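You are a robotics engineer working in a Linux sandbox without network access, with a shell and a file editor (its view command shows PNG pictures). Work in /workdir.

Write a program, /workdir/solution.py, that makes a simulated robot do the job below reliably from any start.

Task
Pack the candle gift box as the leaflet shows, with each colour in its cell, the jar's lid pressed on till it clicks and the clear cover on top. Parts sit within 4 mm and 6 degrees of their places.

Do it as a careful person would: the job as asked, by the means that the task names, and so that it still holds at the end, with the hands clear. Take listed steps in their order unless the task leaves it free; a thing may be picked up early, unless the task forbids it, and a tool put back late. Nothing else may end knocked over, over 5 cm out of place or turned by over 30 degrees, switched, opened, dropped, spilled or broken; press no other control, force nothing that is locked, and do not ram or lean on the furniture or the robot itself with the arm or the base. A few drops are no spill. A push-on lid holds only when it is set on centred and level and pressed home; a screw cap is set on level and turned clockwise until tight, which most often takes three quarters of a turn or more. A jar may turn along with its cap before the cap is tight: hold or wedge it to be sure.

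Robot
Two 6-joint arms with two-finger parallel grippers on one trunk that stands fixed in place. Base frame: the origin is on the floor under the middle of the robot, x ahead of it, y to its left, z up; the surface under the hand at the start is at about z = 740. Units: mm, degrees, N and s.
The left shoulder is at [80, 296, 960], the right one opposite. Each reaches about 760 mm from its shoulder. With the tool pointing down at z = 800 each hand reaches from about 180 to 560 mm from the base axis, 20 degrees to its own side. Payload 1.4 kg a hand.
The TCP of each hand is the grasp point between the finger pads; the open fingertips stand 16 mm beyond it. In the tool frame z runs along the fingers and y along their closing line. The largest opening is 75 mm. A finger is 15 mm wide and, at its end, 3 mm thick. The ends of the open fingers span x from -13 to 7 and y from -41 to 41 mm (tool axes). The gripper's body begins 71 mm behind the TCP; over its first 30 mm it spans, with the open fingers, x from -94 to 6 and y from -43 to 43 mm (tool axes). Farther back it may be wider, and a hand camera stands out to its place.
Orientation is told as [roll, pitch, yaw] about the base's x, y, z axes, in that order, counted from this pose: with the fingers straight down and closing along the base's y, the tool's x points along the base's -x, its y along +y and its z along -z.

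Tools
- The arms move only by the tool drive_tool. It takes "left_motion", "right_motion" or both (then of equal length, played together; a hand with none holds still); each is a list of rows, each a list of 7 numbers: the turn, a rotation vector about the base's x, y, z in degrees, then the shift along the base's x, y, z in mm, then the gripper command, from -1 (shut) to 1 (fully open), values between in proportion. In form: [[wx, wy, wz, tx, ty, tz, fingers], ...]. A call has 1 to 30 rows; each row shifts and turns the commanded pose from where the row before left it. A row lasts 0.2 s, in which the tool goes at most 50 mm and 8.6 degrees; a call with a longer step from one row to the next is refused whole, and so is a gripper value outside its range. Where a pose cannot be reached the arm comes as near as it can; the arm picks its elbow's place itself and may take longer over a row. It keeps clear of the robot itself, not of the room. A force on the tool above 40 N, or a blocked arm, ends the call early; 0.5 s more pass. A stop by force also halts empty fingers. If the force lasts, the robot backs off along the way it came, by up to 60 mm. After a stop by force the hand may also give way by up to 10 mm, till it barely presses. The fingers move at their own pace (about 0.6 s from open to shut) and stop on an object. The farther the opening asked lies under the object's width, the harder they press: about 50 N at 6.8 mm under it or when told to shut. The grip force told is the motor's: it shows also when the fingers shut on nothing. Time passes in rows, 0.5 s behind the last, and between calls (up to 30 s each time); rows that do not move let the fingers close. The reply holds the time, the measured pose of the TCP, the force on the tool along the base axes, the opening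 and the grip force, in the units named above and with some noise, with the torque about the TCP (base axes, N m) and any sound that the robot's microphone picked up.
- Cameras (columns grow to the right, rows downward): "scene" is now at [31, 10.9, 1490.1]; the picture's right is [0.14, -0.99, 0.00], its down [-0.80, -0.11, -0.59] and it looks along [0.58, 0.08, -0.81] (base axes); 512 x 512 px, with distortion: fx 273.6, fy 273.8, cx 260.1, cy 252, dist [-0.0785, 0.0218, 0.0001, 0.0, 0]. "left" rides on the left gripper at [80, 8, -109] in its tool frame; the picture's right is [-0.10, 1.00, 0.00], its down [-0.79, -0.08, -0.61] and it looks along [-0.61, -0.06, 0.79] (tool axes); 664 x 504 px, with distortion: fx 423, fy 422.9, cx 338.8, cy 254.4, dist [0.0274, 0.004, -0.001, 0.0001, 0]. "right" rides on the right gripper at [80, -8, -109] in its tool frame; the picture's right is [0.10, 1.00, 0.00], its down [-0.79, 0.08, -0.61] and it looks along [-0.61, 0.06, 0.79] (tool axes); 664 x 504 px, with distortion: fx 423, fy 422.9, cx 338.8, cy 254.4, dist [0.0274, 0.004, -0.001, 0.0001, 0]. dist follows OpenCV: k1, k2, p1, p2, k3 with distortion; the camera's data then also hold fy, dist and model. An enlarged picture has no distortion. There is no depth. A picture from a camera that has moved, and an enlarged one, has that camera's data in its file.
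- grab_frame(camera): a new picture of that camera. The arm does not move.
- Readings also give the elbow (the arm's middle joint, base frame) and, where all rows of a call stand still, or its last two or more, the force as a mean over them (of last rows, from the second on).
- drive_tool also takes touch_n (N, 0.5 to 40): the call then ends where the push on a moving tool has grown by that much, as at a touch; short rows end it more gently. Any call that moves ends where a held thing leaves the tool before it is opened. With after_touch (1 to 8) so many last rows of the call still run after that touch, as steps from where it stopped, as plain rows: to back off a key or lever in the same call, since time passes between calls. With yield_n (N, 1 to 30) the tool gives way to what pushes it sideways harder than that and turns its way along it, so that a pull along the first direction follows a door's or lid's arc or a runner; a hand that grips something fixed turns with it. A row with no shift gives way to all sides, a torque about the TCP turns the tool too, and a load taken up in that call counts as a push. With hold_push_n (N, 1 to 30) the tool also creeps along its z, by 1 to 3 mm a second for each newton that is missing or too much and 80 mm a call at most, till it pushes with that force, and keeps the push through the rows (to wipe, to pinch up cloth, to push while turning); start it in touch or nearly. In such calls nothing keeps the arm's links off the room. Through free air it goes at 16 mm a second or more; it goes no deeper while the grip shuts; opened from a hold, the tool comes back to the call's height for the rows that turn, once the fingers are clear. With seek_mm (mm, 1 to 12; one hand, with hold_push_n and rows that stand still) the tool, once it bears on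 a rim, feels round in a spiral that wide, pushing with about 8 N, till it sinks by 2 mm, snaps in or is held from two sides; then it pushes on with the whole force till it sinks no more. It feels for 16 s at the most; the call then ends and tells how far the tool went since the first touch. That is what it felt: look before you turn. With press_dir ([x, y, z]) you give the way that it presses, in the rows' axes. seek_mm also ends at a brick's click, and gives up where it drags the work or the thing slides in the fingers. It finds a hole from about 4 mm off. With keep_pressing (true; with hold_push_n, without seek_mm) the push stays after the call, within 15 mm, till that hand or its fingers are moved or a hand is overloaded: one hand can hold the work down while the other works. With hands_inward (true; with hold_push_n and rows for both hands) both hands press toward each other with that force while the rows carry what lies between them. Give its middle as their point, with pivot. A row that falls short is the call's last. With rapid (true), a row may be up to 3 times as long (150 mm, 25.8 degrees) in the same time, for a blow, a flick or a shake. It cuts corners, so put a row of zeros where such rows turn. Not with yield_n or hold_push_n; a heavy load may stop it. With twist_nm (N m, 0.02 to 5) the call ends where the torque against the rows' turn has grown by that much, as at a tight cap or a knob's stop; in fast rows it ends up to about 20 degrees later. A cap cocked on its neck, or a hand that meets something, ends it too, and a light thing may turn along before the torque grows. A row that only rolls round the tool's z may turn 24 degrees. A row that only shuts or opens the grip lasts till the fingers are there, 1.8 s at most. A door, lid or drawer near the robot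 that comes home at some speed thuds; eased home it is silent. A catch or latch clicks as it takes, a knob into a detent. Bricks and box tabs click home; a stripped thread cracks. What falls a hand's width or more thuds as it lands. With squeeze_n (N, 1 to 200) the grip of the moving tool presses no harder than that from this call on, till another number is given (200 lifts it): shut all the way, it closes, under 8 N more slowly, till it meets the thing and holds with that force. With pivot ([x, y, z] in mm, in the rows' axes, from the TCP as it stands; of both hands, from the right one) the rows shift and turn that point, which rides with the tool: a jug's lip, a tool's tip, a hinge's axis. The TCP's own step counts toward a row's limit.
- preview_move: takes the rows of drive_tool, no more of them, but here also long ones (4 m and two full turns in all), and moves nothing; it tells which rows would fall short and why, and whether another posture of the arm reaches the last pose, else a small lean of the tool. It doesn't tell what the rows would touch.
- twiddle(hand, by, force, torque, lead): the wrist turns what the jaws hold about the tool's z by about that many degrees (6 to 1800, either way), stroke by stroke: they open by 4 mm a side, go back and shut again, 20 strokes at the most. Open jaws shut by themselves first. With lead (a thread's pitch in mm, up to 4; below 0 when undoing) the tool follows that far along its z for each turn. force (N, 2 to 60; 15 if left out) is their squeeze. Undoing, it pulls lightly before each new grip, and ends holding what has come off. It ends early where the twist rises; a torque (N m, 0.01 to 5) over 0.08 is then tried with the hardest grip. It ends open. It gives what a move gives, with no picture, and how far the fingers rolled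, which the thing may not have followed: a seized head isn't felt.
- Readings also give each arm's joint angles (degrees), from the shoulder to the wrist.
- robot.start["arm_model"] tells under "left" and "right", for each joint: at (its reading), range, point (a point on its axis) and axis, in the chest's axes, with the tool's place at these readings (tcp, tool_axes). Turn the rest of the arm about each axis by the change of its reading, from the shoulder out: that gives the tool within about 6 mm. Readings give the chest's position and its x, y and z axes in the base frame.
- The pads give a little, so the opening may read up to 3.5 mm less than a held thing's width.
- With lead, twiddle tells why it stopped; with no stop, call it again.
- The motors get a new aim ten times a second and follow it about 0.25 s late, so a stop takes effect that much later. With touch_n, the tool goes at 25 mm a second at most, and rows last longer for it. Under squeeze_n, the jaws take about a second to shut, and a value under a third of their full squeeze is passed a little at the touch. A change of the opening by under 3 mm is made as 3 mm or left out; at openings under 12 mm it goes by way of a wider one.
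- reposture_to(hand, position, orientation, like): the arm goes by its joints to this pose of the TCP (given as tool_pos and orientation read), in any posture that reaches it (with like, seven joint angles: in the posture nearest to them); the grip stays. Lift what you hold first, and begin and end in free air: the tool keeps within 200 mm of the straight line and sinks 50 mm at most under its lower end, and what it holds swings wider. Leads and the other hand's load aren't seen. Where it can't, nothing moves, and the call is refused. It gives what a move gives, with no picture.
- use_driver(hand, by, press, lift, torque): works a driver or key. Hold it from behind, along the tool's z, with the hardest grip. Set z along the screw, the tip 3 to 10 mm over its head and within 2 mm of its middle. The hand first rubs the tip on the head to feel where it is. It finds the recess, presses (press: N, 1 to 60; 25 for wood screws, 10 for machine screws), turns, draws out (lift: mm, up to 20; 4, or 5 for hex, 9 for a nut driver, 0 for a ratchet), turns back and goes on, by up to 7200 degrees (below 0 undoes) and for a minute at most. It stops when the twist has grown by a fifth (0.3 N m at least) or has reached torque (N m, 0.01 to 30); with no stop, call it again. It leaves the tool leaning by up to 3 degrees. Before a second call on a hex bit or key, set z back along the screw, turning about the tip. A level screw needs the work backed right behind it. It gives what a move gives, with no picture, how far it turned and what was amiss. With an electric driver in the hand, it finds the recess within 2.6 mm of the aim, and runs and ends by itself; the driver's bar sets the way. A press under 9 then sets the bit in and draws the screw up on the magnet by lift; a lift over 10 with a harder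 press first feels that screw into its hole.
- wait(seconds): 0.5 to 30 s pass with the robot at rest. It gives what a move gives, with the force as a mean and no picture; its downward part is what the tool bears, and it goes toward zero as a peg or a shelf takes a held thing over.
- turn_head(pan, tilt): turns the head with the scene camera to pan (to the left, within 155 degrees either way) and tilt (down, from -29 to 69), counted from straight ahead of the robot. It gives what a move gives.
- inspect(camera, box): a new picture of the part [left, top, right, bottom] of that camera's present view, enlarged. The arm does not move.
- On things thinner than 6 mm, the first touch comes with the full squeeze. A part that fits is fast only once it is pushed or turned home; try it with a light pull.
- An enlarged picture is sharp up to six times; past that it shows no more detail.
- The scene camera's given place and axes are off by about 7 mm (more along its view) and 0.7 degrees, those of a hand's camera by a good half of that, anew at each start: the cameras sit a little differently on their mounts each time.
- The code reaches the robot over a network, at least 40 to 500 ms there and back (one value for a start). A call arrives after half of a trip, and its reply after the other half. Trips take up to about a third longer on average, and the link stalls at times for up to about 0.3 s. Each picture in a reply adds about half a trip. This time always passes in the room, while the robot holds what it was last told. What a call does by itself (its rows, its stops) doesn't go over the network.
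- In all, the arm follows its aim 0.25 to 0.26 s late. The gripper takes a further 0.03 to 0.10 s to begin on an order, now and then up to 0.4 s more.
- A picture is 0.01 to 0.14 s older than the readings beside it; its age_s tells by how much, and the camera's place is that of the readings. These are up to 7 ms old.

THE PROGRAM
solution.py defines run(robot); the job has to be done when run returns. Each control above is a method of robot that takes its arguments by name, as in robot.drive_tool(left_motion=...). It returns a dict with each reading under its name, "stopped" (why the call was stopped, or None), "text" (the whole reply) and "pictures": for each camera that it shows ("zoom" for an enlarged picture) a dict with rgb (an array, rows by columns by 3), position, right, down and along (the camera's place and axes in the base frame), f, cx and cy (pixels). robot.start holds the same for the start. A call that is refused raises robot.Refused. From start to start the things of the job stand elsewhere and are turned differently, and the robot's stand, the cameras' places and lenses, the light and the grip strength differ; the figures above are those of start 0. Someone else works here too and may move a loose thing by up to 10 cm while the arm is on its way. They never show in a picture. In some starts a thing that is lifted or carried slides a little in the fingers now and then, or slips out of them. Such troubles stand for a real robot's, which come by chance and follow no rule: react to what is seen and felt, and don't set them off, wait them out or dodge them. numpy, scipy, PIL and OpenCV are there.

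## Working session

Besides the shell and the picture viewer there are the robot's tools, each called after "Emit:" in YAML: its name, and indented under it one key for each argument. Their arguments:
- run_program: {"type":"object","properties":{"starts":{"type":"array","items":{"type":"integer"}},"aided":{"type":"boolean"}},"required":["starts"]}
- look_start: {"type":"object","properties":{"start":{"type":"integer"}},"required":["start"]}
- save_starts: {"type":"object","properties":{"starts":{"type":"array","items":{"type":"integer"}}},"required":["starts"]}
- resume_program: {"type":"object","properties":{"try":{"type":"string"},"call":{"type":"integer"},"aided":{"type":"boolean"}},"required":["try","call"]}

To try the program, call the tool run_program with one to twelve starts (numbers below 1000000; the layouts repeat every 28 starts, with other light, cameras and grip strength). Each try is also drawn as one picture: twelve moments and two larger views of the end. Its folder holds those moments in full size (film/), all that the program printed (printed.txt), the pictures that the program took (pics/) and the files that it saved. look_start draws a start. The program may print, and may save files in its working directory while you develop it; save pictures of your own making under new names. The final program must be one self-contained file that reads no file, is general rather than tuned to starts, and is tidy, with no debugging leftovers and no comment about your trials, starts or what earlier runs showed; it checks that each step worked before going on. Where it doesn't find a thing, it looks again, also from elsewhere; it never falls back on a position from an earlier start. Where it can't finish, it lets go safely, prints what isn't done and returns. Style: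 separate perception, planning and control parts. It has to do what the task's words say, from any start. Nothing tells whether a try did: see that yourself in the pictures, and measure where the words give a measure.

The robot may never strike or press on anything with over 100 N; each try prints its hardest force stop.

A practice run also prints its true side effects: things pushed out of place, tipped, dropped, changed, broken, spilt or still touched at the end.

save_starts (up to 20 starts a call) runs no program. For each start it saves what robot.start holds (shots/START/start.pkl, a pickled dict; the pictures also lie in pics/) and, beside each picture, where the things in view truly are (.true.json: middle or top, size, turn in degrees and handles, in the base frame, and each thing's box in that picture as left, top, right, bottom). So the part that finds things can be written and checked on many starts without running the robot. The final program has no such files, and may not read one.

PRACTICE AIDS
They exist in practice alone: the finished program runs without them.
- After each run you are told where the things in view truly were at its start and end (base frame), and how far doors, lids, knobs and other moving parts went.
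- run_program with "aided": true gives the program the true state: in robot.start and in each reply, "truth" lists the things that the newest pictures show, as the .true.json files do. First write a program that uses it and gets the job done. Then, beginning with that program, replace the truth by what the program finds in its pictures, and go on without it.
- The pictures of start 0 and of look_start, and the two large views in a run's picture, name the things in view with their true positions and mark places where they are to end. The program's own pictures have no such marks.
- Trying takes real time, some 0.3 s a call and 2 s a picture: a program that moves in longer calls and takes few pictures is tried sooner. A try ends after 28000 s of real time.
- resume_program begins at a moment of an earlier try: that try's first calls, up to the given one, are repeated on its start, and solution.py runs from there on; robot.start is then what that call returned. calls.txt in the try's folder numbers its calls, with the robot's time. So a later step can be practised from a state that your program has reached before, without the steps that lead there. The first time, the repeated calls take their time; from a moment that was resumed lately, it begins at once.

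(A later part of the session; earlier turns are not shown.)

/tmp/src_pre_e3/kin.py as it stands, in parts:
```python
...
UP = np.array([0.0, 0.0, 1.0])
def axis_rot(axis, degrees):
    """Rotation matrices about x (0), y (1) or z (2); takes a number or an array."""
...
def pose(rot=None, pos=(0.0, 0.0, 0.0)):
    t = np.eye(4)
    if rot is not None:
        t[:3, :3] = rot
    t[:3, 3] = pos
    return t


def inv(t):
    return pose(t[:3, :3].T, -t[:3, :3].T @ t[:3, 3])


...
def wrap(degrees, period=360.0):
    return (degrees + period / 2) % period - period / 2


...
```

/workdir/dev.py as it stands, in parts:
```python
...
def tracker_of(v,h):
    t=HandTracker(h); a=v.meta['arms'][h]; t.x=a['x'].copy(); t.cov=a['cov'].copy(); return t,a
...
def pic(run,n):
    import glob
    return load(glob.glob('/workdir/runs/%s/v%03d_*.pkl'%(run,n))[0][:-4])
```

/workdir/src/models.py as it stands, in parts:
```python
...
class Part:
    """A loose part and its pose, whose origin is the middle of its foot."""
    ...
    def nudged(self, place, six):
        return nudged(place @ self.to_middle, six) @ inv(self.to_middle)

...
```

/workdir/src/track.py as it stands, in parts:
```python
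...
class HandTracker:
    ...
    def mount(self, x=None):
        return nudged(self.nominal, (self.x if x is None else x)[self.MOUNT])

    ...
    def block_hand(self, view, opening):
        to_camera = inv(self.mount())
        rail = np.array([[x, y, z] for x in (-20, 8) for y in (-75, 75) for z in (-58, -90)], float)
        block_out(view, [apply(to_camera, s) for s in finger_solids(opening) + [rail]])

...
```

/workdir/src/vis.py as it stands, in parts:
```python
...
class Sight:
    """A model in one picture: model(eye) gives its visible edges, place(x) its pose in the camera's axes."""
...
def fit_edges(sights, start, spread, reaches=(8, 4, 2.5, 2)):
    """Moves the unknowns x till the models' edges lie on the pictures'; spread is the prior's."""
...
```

```bash
cd /workdir; cat src/models.py; cat src/track.py
```

```text
from vis import *

# ---------------------------------------------------------------- perception: the shapes of the parts
# Every part's frame has its origin under its middle, with z up.

BOARD_Z, TABLE_Z = 749.0, 740.0
FLANGE, BOX_OUT, BOX_IN = np.array([102.0, 96.0]), np.array([96.0, 90.0]), np.array([93.0, 87.0])
FLANGE_TOP, BOX_FLOOR, BOX_TOP = 4.0, 5.0, 39.0
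PITCH = np.array([62.0, 58.0])
BOARD_HALF, MAT_HALF = np.array([150.0, 440.0]), np.array([145.7, 435.3])
RACK = {"long": [(35.0, 106.0, 0.0), (35.0, 139.0, 0.0)], "short": [(35.0, 172.0, 0.0), (35.0, 205.0, 0.0)]}
CARD_HEIGHT, CARD_HALF = 34.0, 1.5
KNOT_TOP, LID_SEAT = 90.0, 42.0
# Half the length, half the width and the height of each kind of part.
SIZES = {"short": (86.0, CARD_HALF, CARD_HEIGHT), "long": (92.0, CARD_HALF, CARD_HEIGHT),
         "jar": (23.0, 23.0, 48.0), "lid": (23.0, 23.0, 16.0), "closed jar": (23.0, 23.0, 58.0),
         "tulip": (22.0, 22.0, 54.0), "cover": (94.0, 100.0, 72.0)}
CARDS, ROUND = ("short", "long"), ("jar", "lid", "closed jar", "tulip")
WAX = {"orange": ORANGE, "green": GREEN, "blue": BLUE, "pink": PINK}
WAX_PROFILE = [(12.0, 8.5), (16.2, 16.0), (18.1, 24.0), (18.3, 37.2)]
LEAFLET_HALF, LEAFLET_HEIGHT, LEAFLET_SLOPE = 210.5, 301.0, 60.0
FINGER_FRONT, FINGER_TIP = 6.5, 15.8
FULL_OPENING = 75.0


def box_blocks():
    blocks = [[[-FLANGE[0], -FLANGE[1], 0], [FLANGE[0], FLANGE[1], FLANGE_TOP]]]
    for axis in (0, 1):
        for sign in (1, -1):
            out, along = np.eye(3)[axis] * sign, np.eye(3)[1 - axis] * BOX_OUT[1 - axis]
            corners = np.array([out * BOX_IN[axis] - along, out * BOX_OUT[axis] + along + UP * BOX_TOP])
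            blocks.append([corners.min(0), corners.max(0)])
    return blocks


def box_edges(eye, covers=()):
    """Rim, flange and floor lines of the box; covers are further blocks that hide them."""
    edges = Edges()
    for axis in (0, 1):
        for sign in (1, -1):
            out, along = np.eye(3)[axis] * sign, np.eye(3)[1 - axis]
            lines = [(BOX_OUT, BOX_TOP, -out, RED), (BOX_IN, BOX_TOP, out, RED)]
            lines.append((FLANGE, 0.0, UP, PINK) if eye @ out > FLANGE[axis] else (FLANGE, FLANGE_TOP, -out, PINK))
            if eye @ out < BOX_IN[axis] - 10:
                lines.append((BOX_IN, FLANGE_TOP + 0.3, -out, RED))
            for half, z, high, kind in lines:
                middle = out * half[axis] + UP * z
                edges.line(middle - along * half[1 - axis], middle + along * half[1 - axis], high, kind,
                           8.0 if half is BOX_IN and z < BOX_TOP else 4.0)
    for x in PITCH[0] / 2 * np.array([1, -1]):
        for sign in (1, -1):
            if eye[1] * sign < BOX_IN[1] - 30:
                for dx, side in ((5.6, -1), (1.8, 1), (-1.8, -1), (-5.6, 1)):
                    foot = np.array([x + dx, sign * (BOX_IN[1] - 6), 0])
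                    edges.line(foot + UP * 16, foot + UP * 28, [side, 0, 0], LIGHT, 3.0)
    return edges.without_hidden(eye, box_blocks() + list(covers))


def card_edges(eye, kind):
    """Outline and top face of a divider, with its length along x."""
    half = SIZES[kind][0]
    slot = PITCH[1] / 2 if kind == "short" else PITCH[0] / 2
    whole, broken = [(-half, half)], [(-half, -slot - 5), (5 - slot, slot - 5), (slot + 5, half)]
    top, bottom = (broken, whole) if kind == "short" else (whole, broken)
    edge_on = CARD_HEIGHT * (abs(eye[1]) - CARD_HALF) < 0.006 * eye @ eye
    edges = Edges()
    for sign in (1, -1):
        y = sign * CARD_HALF
        facing = eye[1] * sign > CARD_HALF
        for a, b in top:
            edges.line([a, y, CARD_HEIGHT], [b, y, CARD_HEIGHT], [0, -sign, 0], LIGHT if facing else CARD, 3.0)
        for a, b in bottom if facing and not edge_on else []:
            edges.line([a, y, 0], [b, y, 0], UP, CARD, 3.0)
        x = sign * half
        if eye[0] * sign > half:
            for side in (1, -1):
                if eye[1] * side <= CARD_HALF:
                    edges.line([x, side * CARD_HALF, 1], [x, side * CARD_HALF, CARD_HEIGHT], [0, -side, 0], CARD, 1.5)
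            edges.line([x, -0.6, 0], [x, 0.6, 0], UP, CARD, 0.2)
        else:
            if not edge_on:
                y = math.copysign(CARD_HALF, eye[1])
                edges.line([x, y, 1], [x, y, CARD_HEIGHT], [-sign, 0, 0], CARD, 1.5)
            edges.line([x, -0.6, CARD_HEIGHT], [x, 0.6, CARD_HEIGHT], [-sign, 0, 0], CARD, 0.2)
    return edges


def card_places(kind):
    """Where the dividers of a kind stand in the box's frame."""
    if kind == "short":
        return [pose(axis_rot(2, 90), (s * PITCH[0] / 2, 0, BOX_FLOOR)) for s in (1, -1)]
    return [pose(None, (0, s * PITCH[1] / 2, BOX_FLOOR)) for s in (-1, 1)]


def wax_edges(eye, colour):
    return Edges().outline(eye, WAX_PROFILE, WAX[colour])


def tulip_edges(eye, colour):
    """The wax, its yellow heart and the glass's rim of six lobes."""
    def rim(angles):
        dip = 1 - np.abs(np.cos(3 * angles)) ** 0.77
        radius = 21.8 - 1.6 * dip
        return np.stack([radius * np.cos(angles), radius * np.sin(angles), 55.3 - 5.1 * dip], 1)

    angles = np.radians(np.arange(2.5, 360, 5))
    angles = angles[np.abs(np.cos(3 * angles)) > 0.15]
    along = rim(angles + 1e-3) - rim(angles)
    edges = Edges().add(rim(angles), along / np.linalg.norm(along, axis=1, keepdims=True), UP, WIRE)
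    edges = edges.without_hidden(eye, [[[-17, -17, 16], [17, 17, 38]]])
    wax = wax_edges(eye, colour).rows
    if unit(eye - UP * 42.5)[2] > 0.3:
        edges.ball(eye, UP * 42.5, 3.9, YELLOW)
    else:
        wax = wax[wax[:, 2] > WAX_PROFILE[0][1]]
        edges.outline(eye, [(12.6, 0.0), (13.0, 4.5)], LIGHT, -1)
        edges.rows = edges.rows[np.abs(edges.rows[:, 2] - 4.5) > 0.1]
    return Edges(np.vstack([wax, edges.rows]))


def flower_edges(eye, colour):
    """What shows well of a tulip in its cell from afar: the top of the wax and its heart."""
    rows = tulip_edges(eye, colour).rows
    return Edges(rows[(rows[:, 2] > 30) & (rows[:, 9] != WIRE)])


def jar_edges(eye):
    edges = Edges().outline(eye, [(22.0, 0.0), (22.9, 1.0), (22.9, 46.8), (22.0, 47.8)], ANY)
    if eye[2] > 55:
        edges.ring(19.3, 47.1, (1, 0), PALE).ring(22.9, 47.4, (-0.7, 0.7), LIGHT, lambda out: out @ eye > 30)
    return edges


def lid_edges(eye, look=COOL):
    edges = Edges().outline(eye, [(22.8, 6.0), (22.8, 14.6), (21.8, 15.8)], look, -1, 1.8)
    return edges.ring(22.8, 14.9, (-0.7, 0.7), ANY, lambda out: out @ eye > 30)


def held_lid_edges(eye):
    """The lid from close by, before a background that may be of any colour."""
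    edges = Edges(np.vstack([lid_edges(eye).rows, lid_edges(eye, ANY).rows]))
    return edges.ring(21.8, 15.9, (1, 0), ANY, lambda out: out @ eye > 30)


def closed_jar_edges(eye):
    jar, lid = jar_edges(eye).rows, lid_edges(eye - UP * LID_SEAT).rows
    lid[:, 2] += LID_SEAT
    return Edges(np.vstack([jar[jar[:, 2] < 46], lid]))


def cover_edges(eye):
    """The dark trim round the foot, and the ribbon, which runs along x."""
    edges = Edges()
    for s in (1, -1):
        edges.line([-93, s * 99, 2.5], [93, s * 99, 2.5], UP, TRIM)
        for u in (1, -1):
            edges.line([s * 93, u * 99, 2.5], [s * 93, u * 9, 2.5], UP, TRIM)
            edges.line([s * 42, u * 5, 71.2], [s * 93, u * 5, 71.2], [0, u, 0], PALE, 3.0)
            if abs(eye[0] - s * 93) > 0.25 * norm(eye):
                edges.line([s * 93.5, u * 5, 6], [s * 93.5, u * 5, 70], [0, u, 0], PALE, 3.0)
        if eye[0] * s < 93:
            edges.line([s * 93.5, -3, 71.2], [s * 93.5, 3, 71.2], [s, 0, 0], PALE, 1.0)
    return edges.without_hidden(eye, [[[-37, -10, 72], [37, 10, KNOT_TOP]]])


def board_edges(eye):
    edges = Edges()
    for axis in (0, 1):
        for sign in (1, -1):
            out, along = np.eye(3)[axis] * sign, np.eye(3)[1 - axis] * (MAT_HALF[1 - axis] - 12)
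            edges.line(out * MAT_HALF[axis] - along, out * MAT_HALF[axis] + along, out, ORANGE, 8.0 - 4.0 * axis)
    return edges


def leaflet_edges(eye):
    """The lines that frame the leaflet's eight pictures; x runs up the sheet."""
    edges = Edges()
    for x in (7.0, 138.7, 270.7):
        edges.line([x, -201.2, 0], [x, 202.6, 0], [1, 0, 0], WIRE, 6.0)
    for y in (202.6, 102.1, 0.4, -100.7, -201.2):
        edges.line([7.0, y, 0], [270.7, y, 0], [0, 1, 0], WIRE, 6.0)
    return edges


class Part:
    """A loose part and its pose, whose origin is the middle of its foot."""

    def __init__(self, kind, place, colour=None):
        self.kind, self.pose, self.colour = kind, place, colour
        self.size = np.array(SIZES[kind])
        self.to_middle = pose(None, UP * self.size[2] / 2)
        self.times_boxed, self.failed_legs = 0, []
        self.share = 0.0  # DEV

    @property
    def name(self):
        return " ".join(filter(None, (self.colour, self.kind, "divider" if self.kind in CARDS else None)))

    @property
    def middle(self):
        return apply(self.pose, UP * self.size[2] / 2)

    def nudged(self, place, six):
        return nudged(place @ self.to_middle, six) @ inv(self.to_middle)

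    def edges(self, eye):
        if self.kind in CARDS:
            return card_edges(eye, self.kind)
        if self.kind == "tulip":
            return tulip_edges(eye, self.colour)
        models = {"jar": jar_edges, "lid": lid_edges, "closed jar": closed_jar_edges, "cover": cover_edges}
        return models[self.kind](eye)

    def corners(self):
        """Points whose convex hull is the part, in its own frame."""
        x, y, height = self.size
        if self.kind not in ROUND:
            return np.array([[a, b, z] for a in (-x, x) for b in (-y, y) for z in (0, height)])
        levels = [(13, 0), (20, 22), (x, height)] if self.kind == "tulip" else [(x, 0), (x, height)]
        return np.vstack([axis_rot(2, np.arange(0, 360, 30))[:, :, 0] * r + UP * z for r, z in levels])

    def height_over(self, place, at):
        """By how much, with the part at the pose `at`, its highest corner is still over the place."""
        return (apply(inv(place) @ at, self.corners()) - self.corners())[:, 2].max()

    def screen(self, frame):
        """A block in the given frame that stands for the part where it hides other things."""
        points = apply(inv(frame) @ self.pose, self.corners() * ([0.8, 0.8, 1] if self.kind in ROUND else 1))
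        return [points.min(0), points.max(0)]


def finger_edges(opening):
    """Outline of the two fingers as the hand's camera sees it, in the tool frame."""
    outer = np.array([[FINGER_FRONT, 3.0, 13.3], [FINGER_FRONT, 8.05, -13.5], [FINGER_FRONT, 19.86, -41.2]])
    inner = np.array([[2.4, 0, FINGER_TIP], [-4.5, 0, FINGER_TIP], [-13.6, 0, 6.0], [-20.6, 0, -3.1]])
    edges = Edges()
    for sign in (1, -1):
        for curve, high in ((outer, [0, sign, 0]), (inner, [-1, 0, 1])):
            curve = (curve + [0, opening / 2, 0]) * [1, sign, 1]
            for a, b in zip(curve, curve[1:]):
                edges.line(a, b, high, LIGHT, 1.0)
    return edges


def finger_solids(opening):
    """Corner points of the convex pieces of both fingers, in the tool frame."""
    tip = [[6.5, 0, 15.8], [-4.5, 0, 15.8], [6.5, 3, 15.8], [-4.5, 3, 15.8]]
    waist = [[6.5, 0, -13.5], [6.5, 8, -13.5], [-32, 0, -13.5]]
    root = [[6.5, 25, -52], [6.5, 25, -70], [6.5, 0, -70], [-60, 0, -43]]
    pieces = [np.array(points, float) + [0, opening / 2, 0] for points in (tip + waist, waist + root)]
    return [piece * [1, sign, 1] for piece in pieces for sign in (1, -1)]


def block_out(view, solids, margin=4):
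    """Marks the pixels covered by convex solids (points in the camera's axes) as unusable."""
    mask = np.zeros((view.height, view.width), np.uint8)
    for points in solids:
        points = points[points[:, 2] > 5]
        if len(points) >= 3:
            pixels = np.clip(view.project(points), -4000, 4000).astype(np.int32)
            cv2.fillConvexPoly(mask, cv2.convexHull(pixels), 1)
    view.blocked = view.blocked | (cv2.dilate(mask, np.ones((2 * margin + 1,) * 2, np.uint8)) > 0)
from models import *

# ---------------------------------------------------------------- perception: where a hand truly is


def camera_mount(hand):
    s = SIDE[hand]
    axes = np.array([[-0.0975 * s, -0.787, -0.6092], [0.9952, -0.077 * s, -0.0597 * s], [0.0, -0.6121, 0.7908]])
    u, _, vt = np.linalg.svd(axes)
    return pose(u @ vt, (80.0, 7.8 * s, -109.2))


class HandTracker:
    """Kalman filter for what separates a hand's true pose from its readings.

    State: joint offsets, a shift of the whole arm, the camera's error on its mount, and the
    joints' momentary slack, which is forgotten as the arm moves on.
    """

    OFFSETS, SHIFT, MOUNT, SLACK = slice(0, 6), slice(6, 9), slice(9, 15), slice(15, 21)
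    SLACK_SPREAD = np.array([0.1, 0.15, 0.15, 0.2, 0.15, 0.15])

    def __init__(self, hand):
        self.hand = hand
        self.nominal = camera_mount(hand)
        self.x = np.zeros(21)
        spread = np.r_[1.1, 1.3, 1.0, 4.0, 3.0, 2.5, 13.0, 13.0, 8.0, 0.4, 0.4, 0.4, 3.5, 2.5, 4.5, self.SLACK_SPREAD]
        # The offsets turn the hand much but shift it little in the middle of its work.
        usual = inverse(hand, pose(tool_rot(0), (400.0, 220.0 * SIDE[hand], 850.0)))[0]
        link = np.eye(21)
        link[self.SHIFT, self.OFFSETS] = -(forward(hand, usual + np.eye(6))[:, :3, 3] - forward(hand, usual)[:3, 3]).T
        self.cov = link @ np.diag(spread ** 2) @ link.T

    def tool(self, q, x=None):
        x = self.x if x is None else x
        t = forward(self.hand, np.asarray(q) + x[self.OFFSETS] + x[self.SLACK])
        t[..., :3, 3] += x[self.SHIFT]
        return t

    def chain(self, q):
        t, points = arm_chain(self.hand, np.asarray(q) + self.x[self.OFFSETS] + self.x[self.SLACK])
        t[..., :3, 3] += self.x[self.SHIFT]
        return t, points + self.x[self.SHIFT]

    def mount(self, x=None):
        return nudged(self.nominal, (self.x if x is None else x)[self.MOUNT])

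    def camera(self, q, x=None):
        return self.tool(q, x) @ self.mount(x)

    def solve(self, tools):
        """The readings at which the hand truly has these poses, and the room left to the limits."""
        tools = np.array(tools, float)
        tools[..., :3, 3] -= self.x[self.SHIFT]
        q, stretch = inverse(self.hand, tools)
        q = q - self.x[self.OFFSETS] - self.x[self.SLACK]
        return q, np.minimum(stretch, joint_room(q))

    def moved(self, degrees):
        keep = math.exp(-degrees / 25.0)
        self.x[self.SLACK] *= keep
        self.cov[self.SLACK] *= keep
        self.cov[:, self.SLACK] *= keep
        self.cov[self.SLACK, self.SLACK] += np.diag(self.SLACK_SPREAD ** 2 * (1 - keep ** 2))

    def linearised(self, locate):
        """The pose locate(state), its slope over the state, and its covariance."""
        now = locate(self.x)
        slope = np.stack([gap(locate(self.x + 0.01 * e), now) / 0.01 for e in np.eye(len(self.x))], 1)
        return now, slope, slope @ self.cov @ slope.T + np.diag([1e-4] * 3 + [1e-3] * 3)

    def absorb(self, slope, spread, fit):
        inverse_spread = np.linalg.inv(spread)
        gain = self.cov @ slope.T @ inverse_spread
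        self.x = self.x + gain @ fit.x
        self.cov = self.cov - gain @ (spread - np.linalg.inv(inverse_spread + fit.info)) @ gain.T
        self.cov = (self.cov + self.cov.T) / 2

    def learn_mount(self, view, opening):
        """Finds the camera's place on the hand from the outline of the open fingers."""
        now, slope, spread = self.linearised(self.mount)
        sight = Sight(view, lambda eye: finger_edges(opening), lambda x: inv(nudged(now, x)), 1.5)
        starts = [np.r_[0, 0, 0, now[:3, :3] @ np.cross(np.radians(w), [0, 0, -150])]
                  for w in best_shifts(sight, np.zeros(6), 30, 3)]
        fits = [fit_edges([sight], x, spread, (16, 10, 6, 3, 2, 2)) for x in starts]
        fit = max(fits, key=lambda f: f.score, default=None)
        if fit is None or fit.share < 0.6:
            return False
        self.absorb(slope, spread, fit)
        return True

    def block_hand(self, view, opening):
        to_camera = inv(self.mount())
        rail = np.array([[x, y, z] for x in (-20, 8) for y in (-75, 75) for z in (-58, -90)], float)
        block_out(view, [apply(to_camera, s) for s in finger_solids(opening) + [rail]])

    def block_arm(self, view, q, opening):
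        """Marks what the arm hides in a picture of the head camera."""
        tool, joints = self.chain(q)
        ring = axis_rot(2, np.arange(0, 360, 45))[:, :, 0]
        ball = np.vstack([ring * radius + UP * z for radius, z in ((0.7, -0.7), (1, 0), (0.7, 0.7))])
        body = np.array([[x, y, z] for x in (-94, 6) for y in (-48, 48) for z in (-56, -125)], float)
        wide = opening / 2 + 30
        rail = np.array([[x, y, z] for x in (-90, 6) for y in (-wide, wide) for z in (-56, -80)], float)
        lens = apply(self.mount(), (0, 0, -10))
        stalk = np.vstack([lens + 8 * ball, (-20, 0, -140) + 8 * ball])
        pieces = finger_solids(opening) + [body, rail, lens + 20 * ball, stalk]
        wrist = np.vstack([apply(tool, (-44, 0, -110)), joints[::-1]])
        links = [np.vstack([a + 52 * ball, b + 52 * ball]) for a, b in zip(wrist, wrist[1:4])]
        block_out(view, [apply(inv(view.camera), s) for s in [apply(tool, piece) for piece in pieces] + links], 3)

    def learn_pose(self, view, q, things):
        """Corrects the state from known things (model, pose) in a picture taken at the readings q."""
        now, slope, spread = self.linearised(lambda x: self.camera(q, x))
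        sights = [Sight(view, model, lambda x, t=t: inv(nudged(now, x)) @ t, 1.6) for model, t in things]
        lever = np.hstack([np.cross(np.eye(3), 200 * now[:3, 2]).T * math.pi / 180, np.eye(3)])
        blur = math.sqrt(np.trace(lever @ spread @ lever.T)) * view.focal[0] / 200
        fit = fit_edges(sights, np.zeros(6), spread, (6, 4, 2.5, 2, 2))
        if blur > 4 or fit.share < 0.5:
            count, turns = (8, (-6, -3, 0, 3, 6)) if blur > 15 else (3, (0,))
            starts = best_shifts(sights[0], np.zeros(6), int(np.clip(2.5 * blur, 20, 130)), count, turns)
            reaches = (20, 12, 8, 5, 3, 2, 2) if blur > 15 else (12, 8, 5, 3, 2, 2)
            fits = [fit_edges(sights, np.r_[-now[:3, :3] @ w, 0, 0, 0], spread, reaches) for w in starts]
            fit = max(fits + [fit], key=lambda f: f.score - f.surprise)
        needed = ((250, 0.38), (35, 0.55)) if blur > 15 else ((150, 0.27), (35, 0.35))
        good = fit.surprise < 60 and any(fit.score > score and fit.share > share for score, share in needed)
        log("   learn", view.name, good, "blur %.1f score %.0f share %.2f surprise %.1f" % (blur, fit.score, fit.share, fit.surprise), fit.x)
        if good:
            self.absorb(slope, spread, fit)
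        view.camera = self.camera(q)
        return good
```

```bash
cd /workdir; cat > /tmp/skew.py <<'E'
import sys; sys.path.insert(0,'/workdir')
from dev import *
import builtins; builtins.log=lambda *a:None
import close as C
for run,n in (('029_start20',6),('030_start48',162),('032_start76',225),('034_start76',19),('034_start76',23),('034_start76',43),('034_start48',19),('034_start48',23),('034_start48',43)):
    v=pic(run,n); t,a=tracker_of(v,'left'); t.block_hand(v,a['opening'])
    held=a['load'][2]; part=Part('cover',held)
    skew=math.degrees(math.atan2(held[1,0],held[1,1])); skew=wrap(skew,180)
    to_cam=inv(t.mount()); res=[]
    for turn in np.arange(-70,71,7):
        h0=held@pose(axis_rot(2,turn))
        top=pose(None,UP*85)
        H=lambda x: nudged(h0@top,x)@inv(top)
        s=Sight(v,cover_edges,lambda x: to_cam@H(x),2.5,0.6)
        for t2 in (-15,0,15):
            f=fit_edges([s],np.r_[0,t2,0,0,0,0],np.array([5,15,5,6,2,6.]),(14,8,5,3,2,2))
            h=H(f.x)
            res.append((f.share,f.score,turn,wrap(math.degrees(math.atan2(h[1,0],h[1,1])),180),f.x))
    b=max(res,key=lambda r:r[1])
    print(run,n,'open',a['opening'],'planned skew %.0f'%skew,'best share %.2f score %.0f turn %d resid skew %.1f'%b[:4],b[4])
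E
python3 /tmp/skew.py
```

```text
029_start20 6 open 41.3 planned skew 0 best share 0.43 score 73 turn -42 resid skew -42.3 [-0.37  0.56  1.05 -0.33 -0.07 -1.8 ]
030_start48 162 open 22.4 planned skew -53 best share 0.62 score 93 turn 28 resid skew -15.6 [-7.51  0.43 -5.42 -1.07 -0.35 -1.02]
032_start76 225 open 22.3 planned skew -30 best share 0.52 score 87 turn 14 resid skew -15.8 [-0.1  -0.21 -0.33 -2.55 -0.26 -1.29]
034_start76 19 open 19.1 planned skew -54 best share 0.58 score 85 turn 56 resid skew -0.0 [ 1.74 -0.05  1.54 -3.7   0.02  4.05]
034_start76 23 open 19.1 planned skew -54 best share 0.53 score 85 turn 56 resid skew -0.7 [ 2.77  9.68  1.34 -1.18  0.87 -0.55]
034_start76 43 open 19.1 planned skew -54 best share 0.34 score 69 turn 56 resid skew 0.4 [ 1.02 14.35  1.88 -0.28  0.14  1.31]
034_start48 19 open 24.0 planned skew -53 best share 0.42 score 75 turn 21 resid skew -28.5 [-3.4   0.73 -1.76 -0.02 -0.08 -0.85]
034_start48 23 open 23.6 planned skew -53 best share 0.23 score 45 turn 49 resid skew -3.6 [-0.52 12.33 -0.47 -0.63  1.44  1.47]
034_start48 43 open 19.0 planned skew -53 best share 0.25 score 46 turn 56 resid skew -0.5 [ 2.25 16.23  2.41  1.83  0.4   0.35]
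```

```bash
cd /workdir; cat src/scene.py
```

```text
from track import *

# ---------------------------------------------------------------- perception: finding the things on the table

# The ranges of hue, saturation and value of each colour, once the board's mat is made neutral.
TINTS = {"orange": (12, 42, 0.50, 1, 0.3, 9), "green": (80, 145, 0.27, 1, 0.13, 9),
         "blue": (190, 228, 0.25, 1, 0.13, 9), "pink": (318, 358, 0.27, 0.5, 0.25, 9),
         "purple": (240, 305, 0.11, 1, 0.13, 9), "wood": (12, 36, 0.26, 0.6, 0.15, 0.72),
         "crimson": (325, 365, 0.48, 1, 0.13, 9)}
MAT_COLOUR = np.array([0.60, 0.62, 0.65])
# The share of its edges that has to show for a part to count as found.
ENOUGH = {"short": 0.42, "long": 0.42, "jar": 0.55, "lid": 0.55, "closed jar": 0.40, "tulip": 0.46, "cover": 0.25}
# How many parts there are of each kind and colour, and the tint by which each round one is spotted.
STOCK = {("short", None): 2, ("long", None): 2, ("jar", None): 1, ("lid", None): 1, ("closed jar", None): 0,
         ("cover", None): 1, **{("tulip", colour): 2 for colour in WAX}}
SPOTTED_BY = {("jar", None): "purple", **{("tulip", colour): colour for colour in WAX},
              ("lid", None): "wood", ("closed jar", None): "wood"}
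CELLS = [(i, j) for i in (1, 0, -1) for j in (1, 0, -1) if i or j]
# The leaflet's view from above, on the sheet, and the weights that bring out each of its inks.
SCHEME_MIDDLE, SCHEME_HALF, SCHEME_PITCH = np.array([[64.6, -151.2, 0], [48.5, 45.7, 0], [29.4, 27.5, 0]])
INKS = {"orange": (0.8, 0.4, -1.2), "green": (-0.7, 1.2, -0.5), "blue": (-1, 0, 1), "pink": (0.5, -1, 0.5)}
LYING_TILT, LYING_HEIGHT = 84.0, 19.6
RIBBON = np.array([[x, 0, 72 + 12 * (abs(x) < 36)] for x in range(-90, 91, 6)], float)


class NotFound(Exception):
    """Something that the job needs is not in the pictures."""

    def __str__(self):
        return "%s cannot be found" % self.args


def flat(place, x):
    """The pose turned about z and shifted along the table."""
    return nudged(place, [0, 0, x[0], x[1], x[2], 0])


def grid_of(xs, ys, z):
    return np.stack(np.meshgrid(xs, ys, [z], indexing="ij"), -1)[:, :, 0]


def peaks(image, least, apart):
    """The pixels of an image's local maxima, the highest first."""
    rows, columns = np.nonzero((image > least) & (image >= cv2.dilate(image, np.ones((2 * int(apart) + 1,) * 2))))
    found = []
    for pixel in np.stack([columns, rows], 1)[np.argsort(-image[rows, columns])]:
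        if all(norm(pixel - other) > apart for other in found):
            found.append(pixel)
    return found


def fit_part(part, view, starts, spread, model=None, reaches=(7, 4, 2.5, 2)):
    """Fits the part from each of these poses; gives (merit, pose, fit), the best first."""
    results = []
    for start in starts:
        edges = model(start) if model else part.edges
        sight = Sight(view, edges, lambda x: inv(view.camera) @ part.nudged(start, x))
        fit = fit_edges([sight], np.zeros(6), spread, reaches)
        fit.share *= min(1.0, sight.seen / 0.5)
        results.append((fit.share - 0.002 * fit.surprise, part.nudged(start, fit.x), fit))
    return sorted(results, key=lambda result: -result[0])


def own_spread(place, spread):
    """The covariance of a pose whose turns and shifts spread that much about its own axes."""
    axes = np.kron(np.eye(2), place[:3, :3])
    return axes @ np.diag(np.square(spread)) @ axes.T


def spins(place, angles=(0, 20, 40)):
    return [place @ pose(axis_rot(2, angle)) for angle in angles]


class Scene:
    """What lies where, as the head camera shows it. The box, as first seen, anchors all poses."""

    def __init__(self, robot):
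        self.robot = robot
        self.error = np.zeros(6)
        self.balance = np.ones(3, np.float32)
        self.wide = self.box = self.board = self.leaflet = self.scheme = None
        self.views, self.parts = [], []
        self.lifted, self.stock = None, dict(STOCK)

    def look(self, centre=None, half=0):
        """The whole view, or that many pixels to each side of a point, enlarged."""
        window = None
        if centre is not None:
            pixel = np.clip(self.wide.pixels_of(centre), half, [self.wide.width - half, self.wide.height - half])
            window = np.r_[pixel - half, pixel + half].round()
        view = take_picture(self.robot, "scene", window)
        view.camera = nudged(view.told, self.error)
        if centre is None:
            self.wide = view
        return view

    def tint(self, colours, name):
        low, high = np.reshape(TINTS[name], (3, 2)).T
        hsv = cv2.cvtColor(colours * self.balance, cv2.COLOR_RGB2HSV)
        hsv[..., 0] = (hsv[..., 0] - low[0]) % 360 + low[0]
        return ((hsv >= low) & (hsv <= high)).all(-1).astype(np.float32)

    # The furniture of the job: box, board and leaflet.

    def spot_box(self):
        """The middle of the pink square in the whole view."""
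        points = grid_of(np.arange(100, 950, 4.0), np.arange(-560, 560, 4.0), BOARD_Z + 20)
        colours = sample(self.wide.soft, self.wide.pixels_of(points))
        pink = np.clip((colours[..., 0] - colours[..., 1]) / (colours[..., 0] + 0.1), 0, 0.14)
        merit = cv2.blur(pink, (49, 47)) - 0.8 * cv2.blur(pink, (69, 67))
        return points[np.unravel_index(merit.argmax(), merit.shape)] * [1, 1, 0] + UP * BOARD_Z

    def box_model(self):
        screens = self.screens()
        return lambda eye: box_edges(eye, screens)

    def anchor(self):
        """Finds the box, and with it how the head camera truly sits."""
        self.error = np.zeros(6)
        self.look()
        guess = pose(None, self.spot_box())
        view = self.look(guess[:3, 3], 52)
        sight = Sight(view, box_edges, lambda x: inv(nudged(view.told, x[:6])) @ flat(guess, x[6:]))
        fits = []
        for yaw in (0, 7, -7, 14, -14):
            start = np.r_[np.zeros(6), yaw, 0, 0]
            for turn in best_shifts(sight, start, 60, 2, (-2, 0, 2)):
                pixel = view.project(exp_rot(turn) @ apply(inv(view.told), guess[:3, 3]))
                start[7:] = (view.on_level(pixel, BOARD_Z) - guess[:3, 3])[:2]
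                fits.append(fit_edges([sight], start, [0.7] * 3 + [7] * 3 + [5, 60, 60], (14, 10, 6, 4, 2.5, 2, 2)))
            best = max(fits, key=lambda f: f.score, default=None)
            if best and best.share > 0.55:
                break
        if best is None or best.share < 0.45:
            raise NotFound("the box")
        self.error, self.box = best.x[:6], flat(guess, best.x[6:])
        self.wide.camera = nudged(self.wide.told, self.error)
        self.find_board()

    def find_board(self):
        """Locates the board under the box, and takes the colour balance from its grey mat."""
        guess = self.box @ pose(None, (-35, 25, 0))
        views = [self.look(apply(guess, (0, y, 0)), 85) for y in (-290, 290)]
        sights = [Sight(v, board_edges, lambda x, v=v: inv(v.camera) @ flat(guess, x)) for v in views]
        fit = fit_edges(sights, np.zeros(3), [5, 60, 60], (10, 6, 3, 2))
        for turn in best_shifts(sights[0], np.zeros(3), 110, 4, (-8, -4, 0, 4, 8)) if fit.share < 0.45 else []:
            seen = apply(guess, (0, -290, 0))
            pixel = views[0].project(exp_rot(turn) @ apply(inv(views[0].camera), seen))
            start = np.r_[0, (views[0].on_level(pixel, BOARD_Z) - seen)[:2]]
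            fit = max(fit, fit_edges(sights, start, [5, 60, 60], (30, 20, 10, 6, 3, 2)), key=lambda f: f.score)
        if fit.share < 0.3:
            raise NotFound("the board")
        self.board = flat(guess, fit.x)
        points = apply(self.board, grid_of(np.linspace(-135, 135, 15), np.linspace(-420, 420, 40), 0))
        colours = sample(self.wide.soft, self.wide.pixels_of(points)).reshape(-1, 3)
        mat = colours[saturation(colours) < np.median(saturation(colours)) + 0.11]
        self.balance = (MAT_COLOUR / np.median(mat, 0)).astype(np.float32)

    def spot_leaflet(self, guess):
        """The best match of the leaflet's frames near a guessed pose: its merit, its pose and the picture."""
        view = self.look(apply(guess, (140, 0, 0)), 85)
        dark = cv2.morphologyEx(view.soft.mean(2), cv2.MORPH_BLACKHAT, np.ones((7, 7)))
        dark = cv2.GaussianBlur(np.minimum(dark, 0.12), (0, 0), 1.5)
        lines = leaflet_edges(None).rows[::3, :3]
        shifts = grid_of(np.arange(-72, 73, 3.0), np.arange(-75, 76, 3.0), 0).reshape(-1, 1, 3)
        found = []
        for yaw in np.arange(-22, 22.1, 1.0):
            merit = sample(dark, view.pixels_of(apply(flat(guess, (yaw, 0, 0)), lines) + shifts)).mean(1)
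            found.append((merit.max(), yaw, *shifts[merit.argmax(), 0, :2]))
        return max(found)[0], flat(guess, max(found)[1:]), view

    def find_leaflet(self):
        """Locates the leaflet behind the board."""
        slope = axis_rot(1, -LEAFLET_SLOPE)
        guesses = [self.board @ pose(slope, (215, y, TABLE_Z + 2 - BOARD_Z)) for y in (-135, -25, 85)]
        _, start, view = max(map(self.spot_leaflet, guesses), key=lambda match: match[0])
        sight = Sight(view, leaflet_edges, lambda x: inv(view.camera) @ nudged(start, x))
        fit = fit_edges([sight], np.zeros(6), [0.5, 1, 2, 5, 5, 1], (5, 3, 2))
        if fit.share < 0.4:
            raise NotFound("the leaflet")
        self.leaflet = nudged(start, fit.x)

    def read_leaflet(self):
        """Reads the colour of each cell from the leaflet's view from above."""
        view = self.look(apply(self.leaflet, SCHEME_MIDDLE), 43)

        def colours_at(points):
            return sample(view.soft, view.pixels_of(apply(self.leaflet, points))) * self.balance

        side = np.linspace(-1, 1, 21)
        border = np.array([[*point, 0] for s in side for point in ((s, 1), (s, -1), (1, s), (-1, s))])
        middles = grid_of(np.arange(-14, 14.1), np.arange(-14, 14.1), 0).reshape(-1, 1, 3) + SCHEME_MIDDLE
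        outside, inside = (colours_at(middles + border * (SCHEME_HALF + by))[..., 1].mean(1) for by in (1.5, -1.5))
        middle = middles[(outside - inside).argmax(), 0]
        ring = np.vstack([axis_rot(2, np.arange(0, 360, 10))[:, :, 0] * radius for radius in (6.5, 7.5, 8.5)])
        colours = colours_at(np.array([middle + SCHEME_PITCH * (*cell, 0) + ring for cell in CELLS]))
        colours = colours / colours.mean(2, keepdims=True)
        likeness = np.percentile(colours @ np.array(list(INKS.values())).T, 75, axis=1)
        scheme = {CELLS[i]: colour for colour, column in zip(INKS, likeness.T) for i in np.argsort(-column)[:2]}
        if (outside - inside).max() < 0.2 or len(scheme) < len(CELLS):
            raise NotFound("the leaflet's colours")
        self.scheme = scheme

    def follow_box(self, view, search=True):
        """Measures the box again, since it is loose, and takes its contents along; tells whether it was found."""
        sight = Sight(view, self.box_model(), lambda x: inv(view.camera) @ flat(self.box, x))
        fit = fit_edges([sight], np.zeros(3), [3, 20, 20], (8, 4, 2.5, 2))
        for yaw in (0, 12, -12, 24, -24) if search else ():
            for turn in best_shifts(sight, np.r_[yaw, 0, 0], 70, 3, (-4, 0, 4)) if fit.share < 0.45 else []:
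                pixel = view.project(exp_rot(turn) @ apply(inv(view.camera), self.box[:3, 3]))
                start = np.r_[yaw, (view.on_level(pixel, BOARD_Z) - self.box[:3, 3])[:2]]
                fit = max(fit, fit_edges([sight], start, [20, 60, 60], (20, 12, 8, 4, 2.5, 2)), key=lambda f: f.score)
        log("   box", view.name, "score %.0f share %.2f" % (fit.score, fit.share), fit.x)
        if fit.share < 0.33 or fit.score < 30:
            return False
        self.move_box(flat(self.box, fit.x))
        return True

    def move_box(self, place):
        for part in self.parts:
            if self.in_box(part.middle):
                part.pose = place @ inv(self.box) @ part.pose
        self.box = place

    # The loose parts.

    def in_box(self, point, margin=0.0):
        return bool((np.abs(apply(inv(self.box), point)[:2]) < BOX_OUT + margin).all())

    def board_depth(self, point):
        """How far a point lies inside the board's edge, and the way out over the nearest edge."""
        local = apply(inv(self.board), point)[:2]
        room = BOARD_HALF - np.abs(local)
        axis = int(room.argmin())
        return room[axis], self.board[:3, axis] * np.sign(local[axis])

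    def ground(self, point):
        if self.in_box(point):
            return BOARD_Z + BOX_FLOOR
        return BOARD_Z if self.board_depth(point)[0] > 0 else TABLE_Z

    def on_table(self, point):
        x, y, _ = apply(inv(self.board), point)
        return -215 < x < 560 and -640 < y < 620

    def before_leaflet(self, view, pixel):
        """Whether this pixel shows the leaflet."""
        camera = inv(self.leaflet) @ view.camera
        eye, ray = camera[:3, 3], camera[:3, :3] @ view.rays(pixel)
        x, y, _ = eye - ray * eye[2] / ray[2]
        return 0 < x < LEAFLET_HEIGHT and abs(y) < LEAFLET_HALF

    def screens(self, skip=None):
        """Blocks in the box's frame for the parts in and round it."""
        return [part.screen(self.box) for part in self.parts
                if part is not skip and part.kind != "cover" and self.in_box(part.middle, 60)]

    def visible(self, part):
        """The part's edges at a pose, without those that the box and its neighbours hide."""
        def model(place):
            blocks = box_blocks()[1:] + self.screens(part) if self.in_box(place[:3, 3], 40) else []
            into = inv(self.box) @ place
            if part.kind in ROUND and part.kind != "jar":
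                blocks = [block for block in blocks if not (np.abs(into[:3, 3] - np.mean(block, 0))[:2] < 12).all()]
            in_cell = part.kind == "tulip" and self.in_box(place[:3, 3]) and tilt_of(place) < 45

            def edges(eye):
                whole = flower_edges(eye, part.colour) if in_cell and norm(eye) > 450 else part.edges(eye)
                return whole.without_hidden(eye, blocks, into)
            return edges
        return model

    def best_view(self, point):
        """The sharpest picture that shows the point well inside its frame."""
        def merit(view):
            pixel = view.pixels_of(point)
            room = min(pixel.min(), view.width - pixel.max()) / view.focal[0] * norm(point - view.camera[:3, 3])
            return min(room, 60) + 1e-3 * view.focal[0]
        return max(self.views, key=merit)

    def misfit(self, part, view, place):
        """What speaks against the part being at this pose: no ribbon in the picture, or no ground under it."""
        if part.kind == "cover":
            ribbon = apply(place, RIBBON[np.abs(RIBBON[:, 0]) > 40])
            return 0.3 * (1 - self.tint(sample(view.soft, view.pixels_of(ribbon))[None], "crimson").mean())
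        if part.kind in CARDS or self.in_box(place[:3, 3]):
            return 0.0
        points = apply(place, part.corners())
        depth = (BOARD_HALF - np.abs(apply(inv(self.board), points)[:, :2])).min(1)
        over_board, over_table = np.maximum(points[:, 2] - BOARD_Z, -depth).min(), points[:, 2].min() - TABLE_Z
        hanging = min(over_table, max(over_board, -self.board_depth(place[:3, 3])[0]))
        return 0.04 * max(0.0, -over_board - 2.5, -over_table - 2.5, hanging - 2.5)

    def measure(self, part, trials, margin=0.03):
        """Tries (poses, spread) in turn till one fits well; a later one has to fit better by the margin."""
        best = None
        for starts, spread in trials:
            starts = starts() if callable(starts) else starts
            if not starts:
                continue
            view = self.best_view(apply(starts[0], UP * part.size[2] / 2))
            results = fit_part(part, view, starts, spread, self.visible(part))
            results = [(merit - self.misfit(part, view, place), place) for merit, place, _ in results]
            result = max(results, key=lambda result: result[0])
            if best is None or result[0] > best[0] + margin:
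                best = result
            if best[0] > ENOUGH[part.kind] + {"tulip": 0.2, "cover": 0.45}.get(part.kind, 0.35):
                break
        if best is None or best[0] < ENOUGH[part.kind]:
            return False
        part.share = best[0]  # DEV
        part.pose = best[1]
        return True

    def round_trials(self, part, view, pixel):
        """The ways in which a round part that shows at this pixel may stand, lean or lie."""
        height = {"tulip": 31.0, "jar": 41.0, "lid": 14.0, "closed jar": 56.0}[part.kind]
        ground = self.ground(view.on_level(pixel, BOARD_Z + height))
        mark = view.on_level(pixel, ground + height)
        turns = (0, 20, 40) if part.kind == "tulip" else (0,)
        trials = [(spins(pose(None, mark - UP * height), turns), [0.4, 0.4, 20, 8, 8, 0.7])]
        depth, out = self.board_depth(mark)
        if -45 < depth < 20:
            other = BOARD_Z + TABLE_Z - ground
            trials.append((spins(pose(None, view.on_level(pixel, other + height) - UP * height), turns), trials[0][1]))
            mark = view.on_level(pixel, TABLE_Z + 4 + height)
            leaning = [pose(exp_rot(np.cross(UP, out) * tilt), mark) @ pose(None, -UP * height)
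                       for tilt in (7, 15, 23, 30)]
            trials.append((leaning if part.kind != "tulip" else spins(leaning[1]), [4, 4, 20, 8, 8, 2]))
        if part.kind == "lid" and self.in_box(mark):
            trials.append(([pose(None, view.on_level(pixel, ground + 58) - UP * height)], [8, 8, 1, 6, 6, 4]))
        if part.kind == "tulip":
            lying = view.on_level(pixel, ground + LYING_HEIGHT)
            spread = [5, 5, 8, 5, 5, 2.5 if abs(depth) < 40 else 0.5]
            trials.append((lambda: self.lying_starts(part, view, lying), spread))
        return trials

    def lying_starts(self, part, view, mark):
        """The likeliest poses of a tulip that lies on its side, judged by the outline of its wax."""
        def wax(eye):
            return wax_edges(eye, part.colour)

        starts = [pose(axis_rot(2, heading) @ axis_rot(1, LYING_TILT), mark) @ pose(None, -UP * 24)
                  for heading in range(0, 360, 30)]
        ranked = fit_part(part, view, starts, [2, 2, 20, 8, 8, 2], lambda _: wax, (7, 4, 2.5))
        return [s for _, place, _ in ranked[:3] for s in spins(place, (0, 15, 30, 45))]

    def missing(self, kind, colour=None):
        known = [(part.kind, part.colour) for part in self.parts + [self.lifted] if part]
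        return self.stock[kind, colour] - known.count((kind, colour))

    def lift(self, part):
        self.parts.remove(part)
        self.lifted = part

    def set_down(self, part, place):
        part.pose = place
        part.times_boxed += self.in_box(part.middle)
        self.parts.append(part)

    def close_jar(self):
        """From now on the jar and the lifted lid are one part; gives that part."""
        jar = self.first("jar")
        self.parts.remove(jar)
        self.stock.update({("jar", None): 0, ("lid", None): 0, ("closed jar", None): 1})
        self.lifted = Part("closed jar", jar.pose)
        return self.lifted

    def first(self, kind):
        return next((part for part in self.parts if part.kind == kind), None)

    @property
    def covered(self):
        return any(p.kind == "cover" and self.in_box(p.middle) for p in self.parts)

    def hidden(self, part):
        """Whether the part is out of sight: under the cover or the lid or, as a seated divider, between tulips."""
        if part.kind in CARDS and self.in_box(part.middle) and part.pose[2, 3] < BOARD_Z + BOX_FLOOR + 2.6:
            return self.covered or any(p.kind == "tulip" and self.in_box(p.middle) for p in self.parts)
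        lidded = any(p.kind == "lid" and norm((p.pose - part.pose)[:2, 3]) < 12 for p in self.parts)
        return (lidded and part.kind == "jar") or (self.covered and part.kind != "cover")

    def explained(self, view, pixel):
        """Whether a known round part covers this pixel."""
        cores = [apply(part.pose, part.corners() * [0.8, 0.8, 0.75]) for part in self.parts if part.kind in ROUND]
        outlines = [cv2.convexHull(view.pixels_of(core).astype(np.float32)) for core in cores]
        return any(cv2.pointPolygonTest(outline, (float(pixel[0]), float(pixel[1])), False) > 0 for outline in outlines)

    def search_round(self):
        """Looks for missing candles and the lid at patches of their colours."""
        for (kind, colour), tint in SPOTTED_BY.items():
            spots = []
            for view in self.views if self.missing(kind, colour) > 0 else []:
                scale = view.scale_at(BOARD_Z)
                patches = cv2.GaussianBlur(self.tint(view.soft, tint), (0, 0), 9 * scale)
                patches -= 0.9 * cv2.GaussianBlur(patches, (0, 0), 30 * scale)
                spots += [(patches[pixel[1], pixel[0]], view, pixel) for pixel in peaks(patches, 0.2, 18 * scale)]
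            tried = 0
            for _, view, pixel in sorted(spots, key=lambda spot: -spot[0]):
                mark = view.on_level(pixel, BOARD_Z + 25)
                if not self.on_table(mark) or self.before_leaflet(view, pixel) or self.explained(view, pixel):
                    continue
                part, tried = Part(kind, None, colour), tried + 1
                if self.measure(part, self.round_trials(part, view, pixel)) and self.stands_alone(part):
                    self.parts.append(part)
                if self.missing(kind, colour) < 1 or tried > 10:
                    break

    def stands_alone(self, part):
        others = [other for other in self.parts if other.kind in ROUND and other is not part]
        return all(norm(part.middle - other.middle) > 24 for other in others)

    def search_cards(self):
        """Looks for missing dividers in the rack and at their places in the box."""
        for kind in CARDS:
            racked = [self.board @ pose(None, at) for at in RACK[kind]]
            for place in racked + [self.box @ at for at in card_places(kind)]:
                taken = any(p.kind in CARDS and norm((p.pose - place)[:2, 3]) < 12 for p in self.parts)
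                card = Part(kind, place)
                if self.missing(kind) > 0 and not taken and self.confirm(card):
                    self.parts.append(card)

    def search_cover(self):
        """Finds the cover by its ribbon, whose bow is the widest crimson patch."""
        for view in self.views:
            if self.missing("cover") < 1:
                return
            scale = view.scale_at(BOARD_Z)
            crimson = self.tint(view.soft, "crimson")
            near = cv2.GaussianBlur(crimson, (0, 0), 2.5 * scale)
            trim = cover_edges(UP * 500).rows
            points = np.vstack([RIBBON, trim[trim[:, 9] == TRIM][::4, :3]])
            for pixel in peaks(cv2.GaussianBlur(crimson, (0, 0), 14 * scale), 0.2, 50 * scale)[:3]:
                mark = view.on_level(pixel, BOARD_Z + 80)
                if not self.on_table(mark) or self.before_leaflet(view, pixel):
                    continue
                shifts = grid_of(np.arange(-30, 31, 3.0), np.arange(-30, 31, 3.0), -80).reshape(-1, 1, 3) + mark
                found = []
                for yaw in range(0, 180, 3):
                    merit = sample(near, view.pixels_of(points @ axis_rot(2, yaw).T + shifts)).mean(1)
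                    found.append((merit.max(), yaw, shifts[merit.argmax(), 0]))
                starts = [pose(axis_rot(2, yaw), at) for _, yaw, at in sorted(found, key=lambda f: -f[0])[:3]]
                cover, trials = Part("cover", None), [(starts, [2.5, 2.5, 4, 6, 6, 3])]
                if self.missing("cover") and self.measure(cover, trials) and self.confirm(cover):
                    self.parts.append(cover)

    def confirm(self, part):
        """Measures a known part again where it is thought to be."""
        if part.kind in CARDS and not self.in_box(part.middle):
            return self.measure(part, [([part.pose], [0.5, 0.5, 0.5, 1.2, 1.2, 1.5])])
        if part.kind in CARDS:
            homes = [self.box @ at for at in card_places(part.kind)]
            home = min(homes, key=lambda place: norm((place - part.pose)[:2, 3]))
            raised = [part.pose] + [shifted(home, UP * z) for z in (6, 12, 18, 26, 33)]
            return self.measure(part, [([home], own_spread(home, (0.5, 0.2, 0.3, 0.7, 0.7, 0.3))),
                                       (raised, own_spread(home, (0.5, 4, 1, 0.8, 2, 4)))], 0.12)
        ground, free = self.ground(part.middle), [3, 3, 5, 4, 4, 2]
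        level = pose(axis_rot(2, yaw_of(part.pose)), (*part.pose[:2, 3], ground))
        if part.kind == "cover" and self.in_box(part.middle):
            home = self.box @ pose(axis_rot(2, 90), UP * FLANGE_TOP)
            return self.measure(part, [([home], [0.05, 1, 1, 2, 2, 0.05]), ([part.pose], free)], 0.15)
        if tilt_of(part.pose) > 2.5 or abs(part.pose[2, 3] - ground) > (5 if part.kind == "cover" else 3):
            return self.measure(part, [([part.pose], [1, 1, 3, 3, 3, 0.2]), ([part.pose], free)], 0.06)
        if part.kind == "cover":
            return self.measure(part, [([level], [0.05, 0.05, 4, 5, 5, 0.05]), ([part.pose], free)])
        spread = [0.4, 0.4, 20, 5, 5, 0.5]
        return self.measure(part, [([level], spread), (spins(level, (20, 40) if part.kind == "tulip" else ()), spread),
                                   ([level], [8, 8, 20, 5, 5, 3])], 0.1 if self.in_box(part.middle) else 0.03)

    def survey(self, wider=False):
        """New pictures of the table; brings the box and all parts up to date."""
        view = self.look(apply(self.box, (-45, 0, 20)), 62)
        if not self.follow_box(view):
            self.look()
            self.move_box(pose(self.board[:3, :3], self.spot_box()))
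            view = self.look(apply(self.box, (-45, 0, 20)), 62)
            if not self.follow_box(view):
                raise NotFound("the box")
        spots = [(10, -380), (10, 330)] + [(330, -420), (330, 400), (-120, -420), (-120, 450)] * wider
        self.views = [view] + [self.look(apply(self.board, (x, y, 20)), 88) for x, y in spots]
        for part in sorted(self.parts, key=lambda p: p.kind not in ("cover", "lid")):
            if not self.hidden(part) and not self.confirm(part):
                self.parts.remove(part)
        self.search()

    def search(self):
        """Looks for all missing parts in the present pictures."""
        self.search_cards()
        self.search_cover()
        self.search_round()
```

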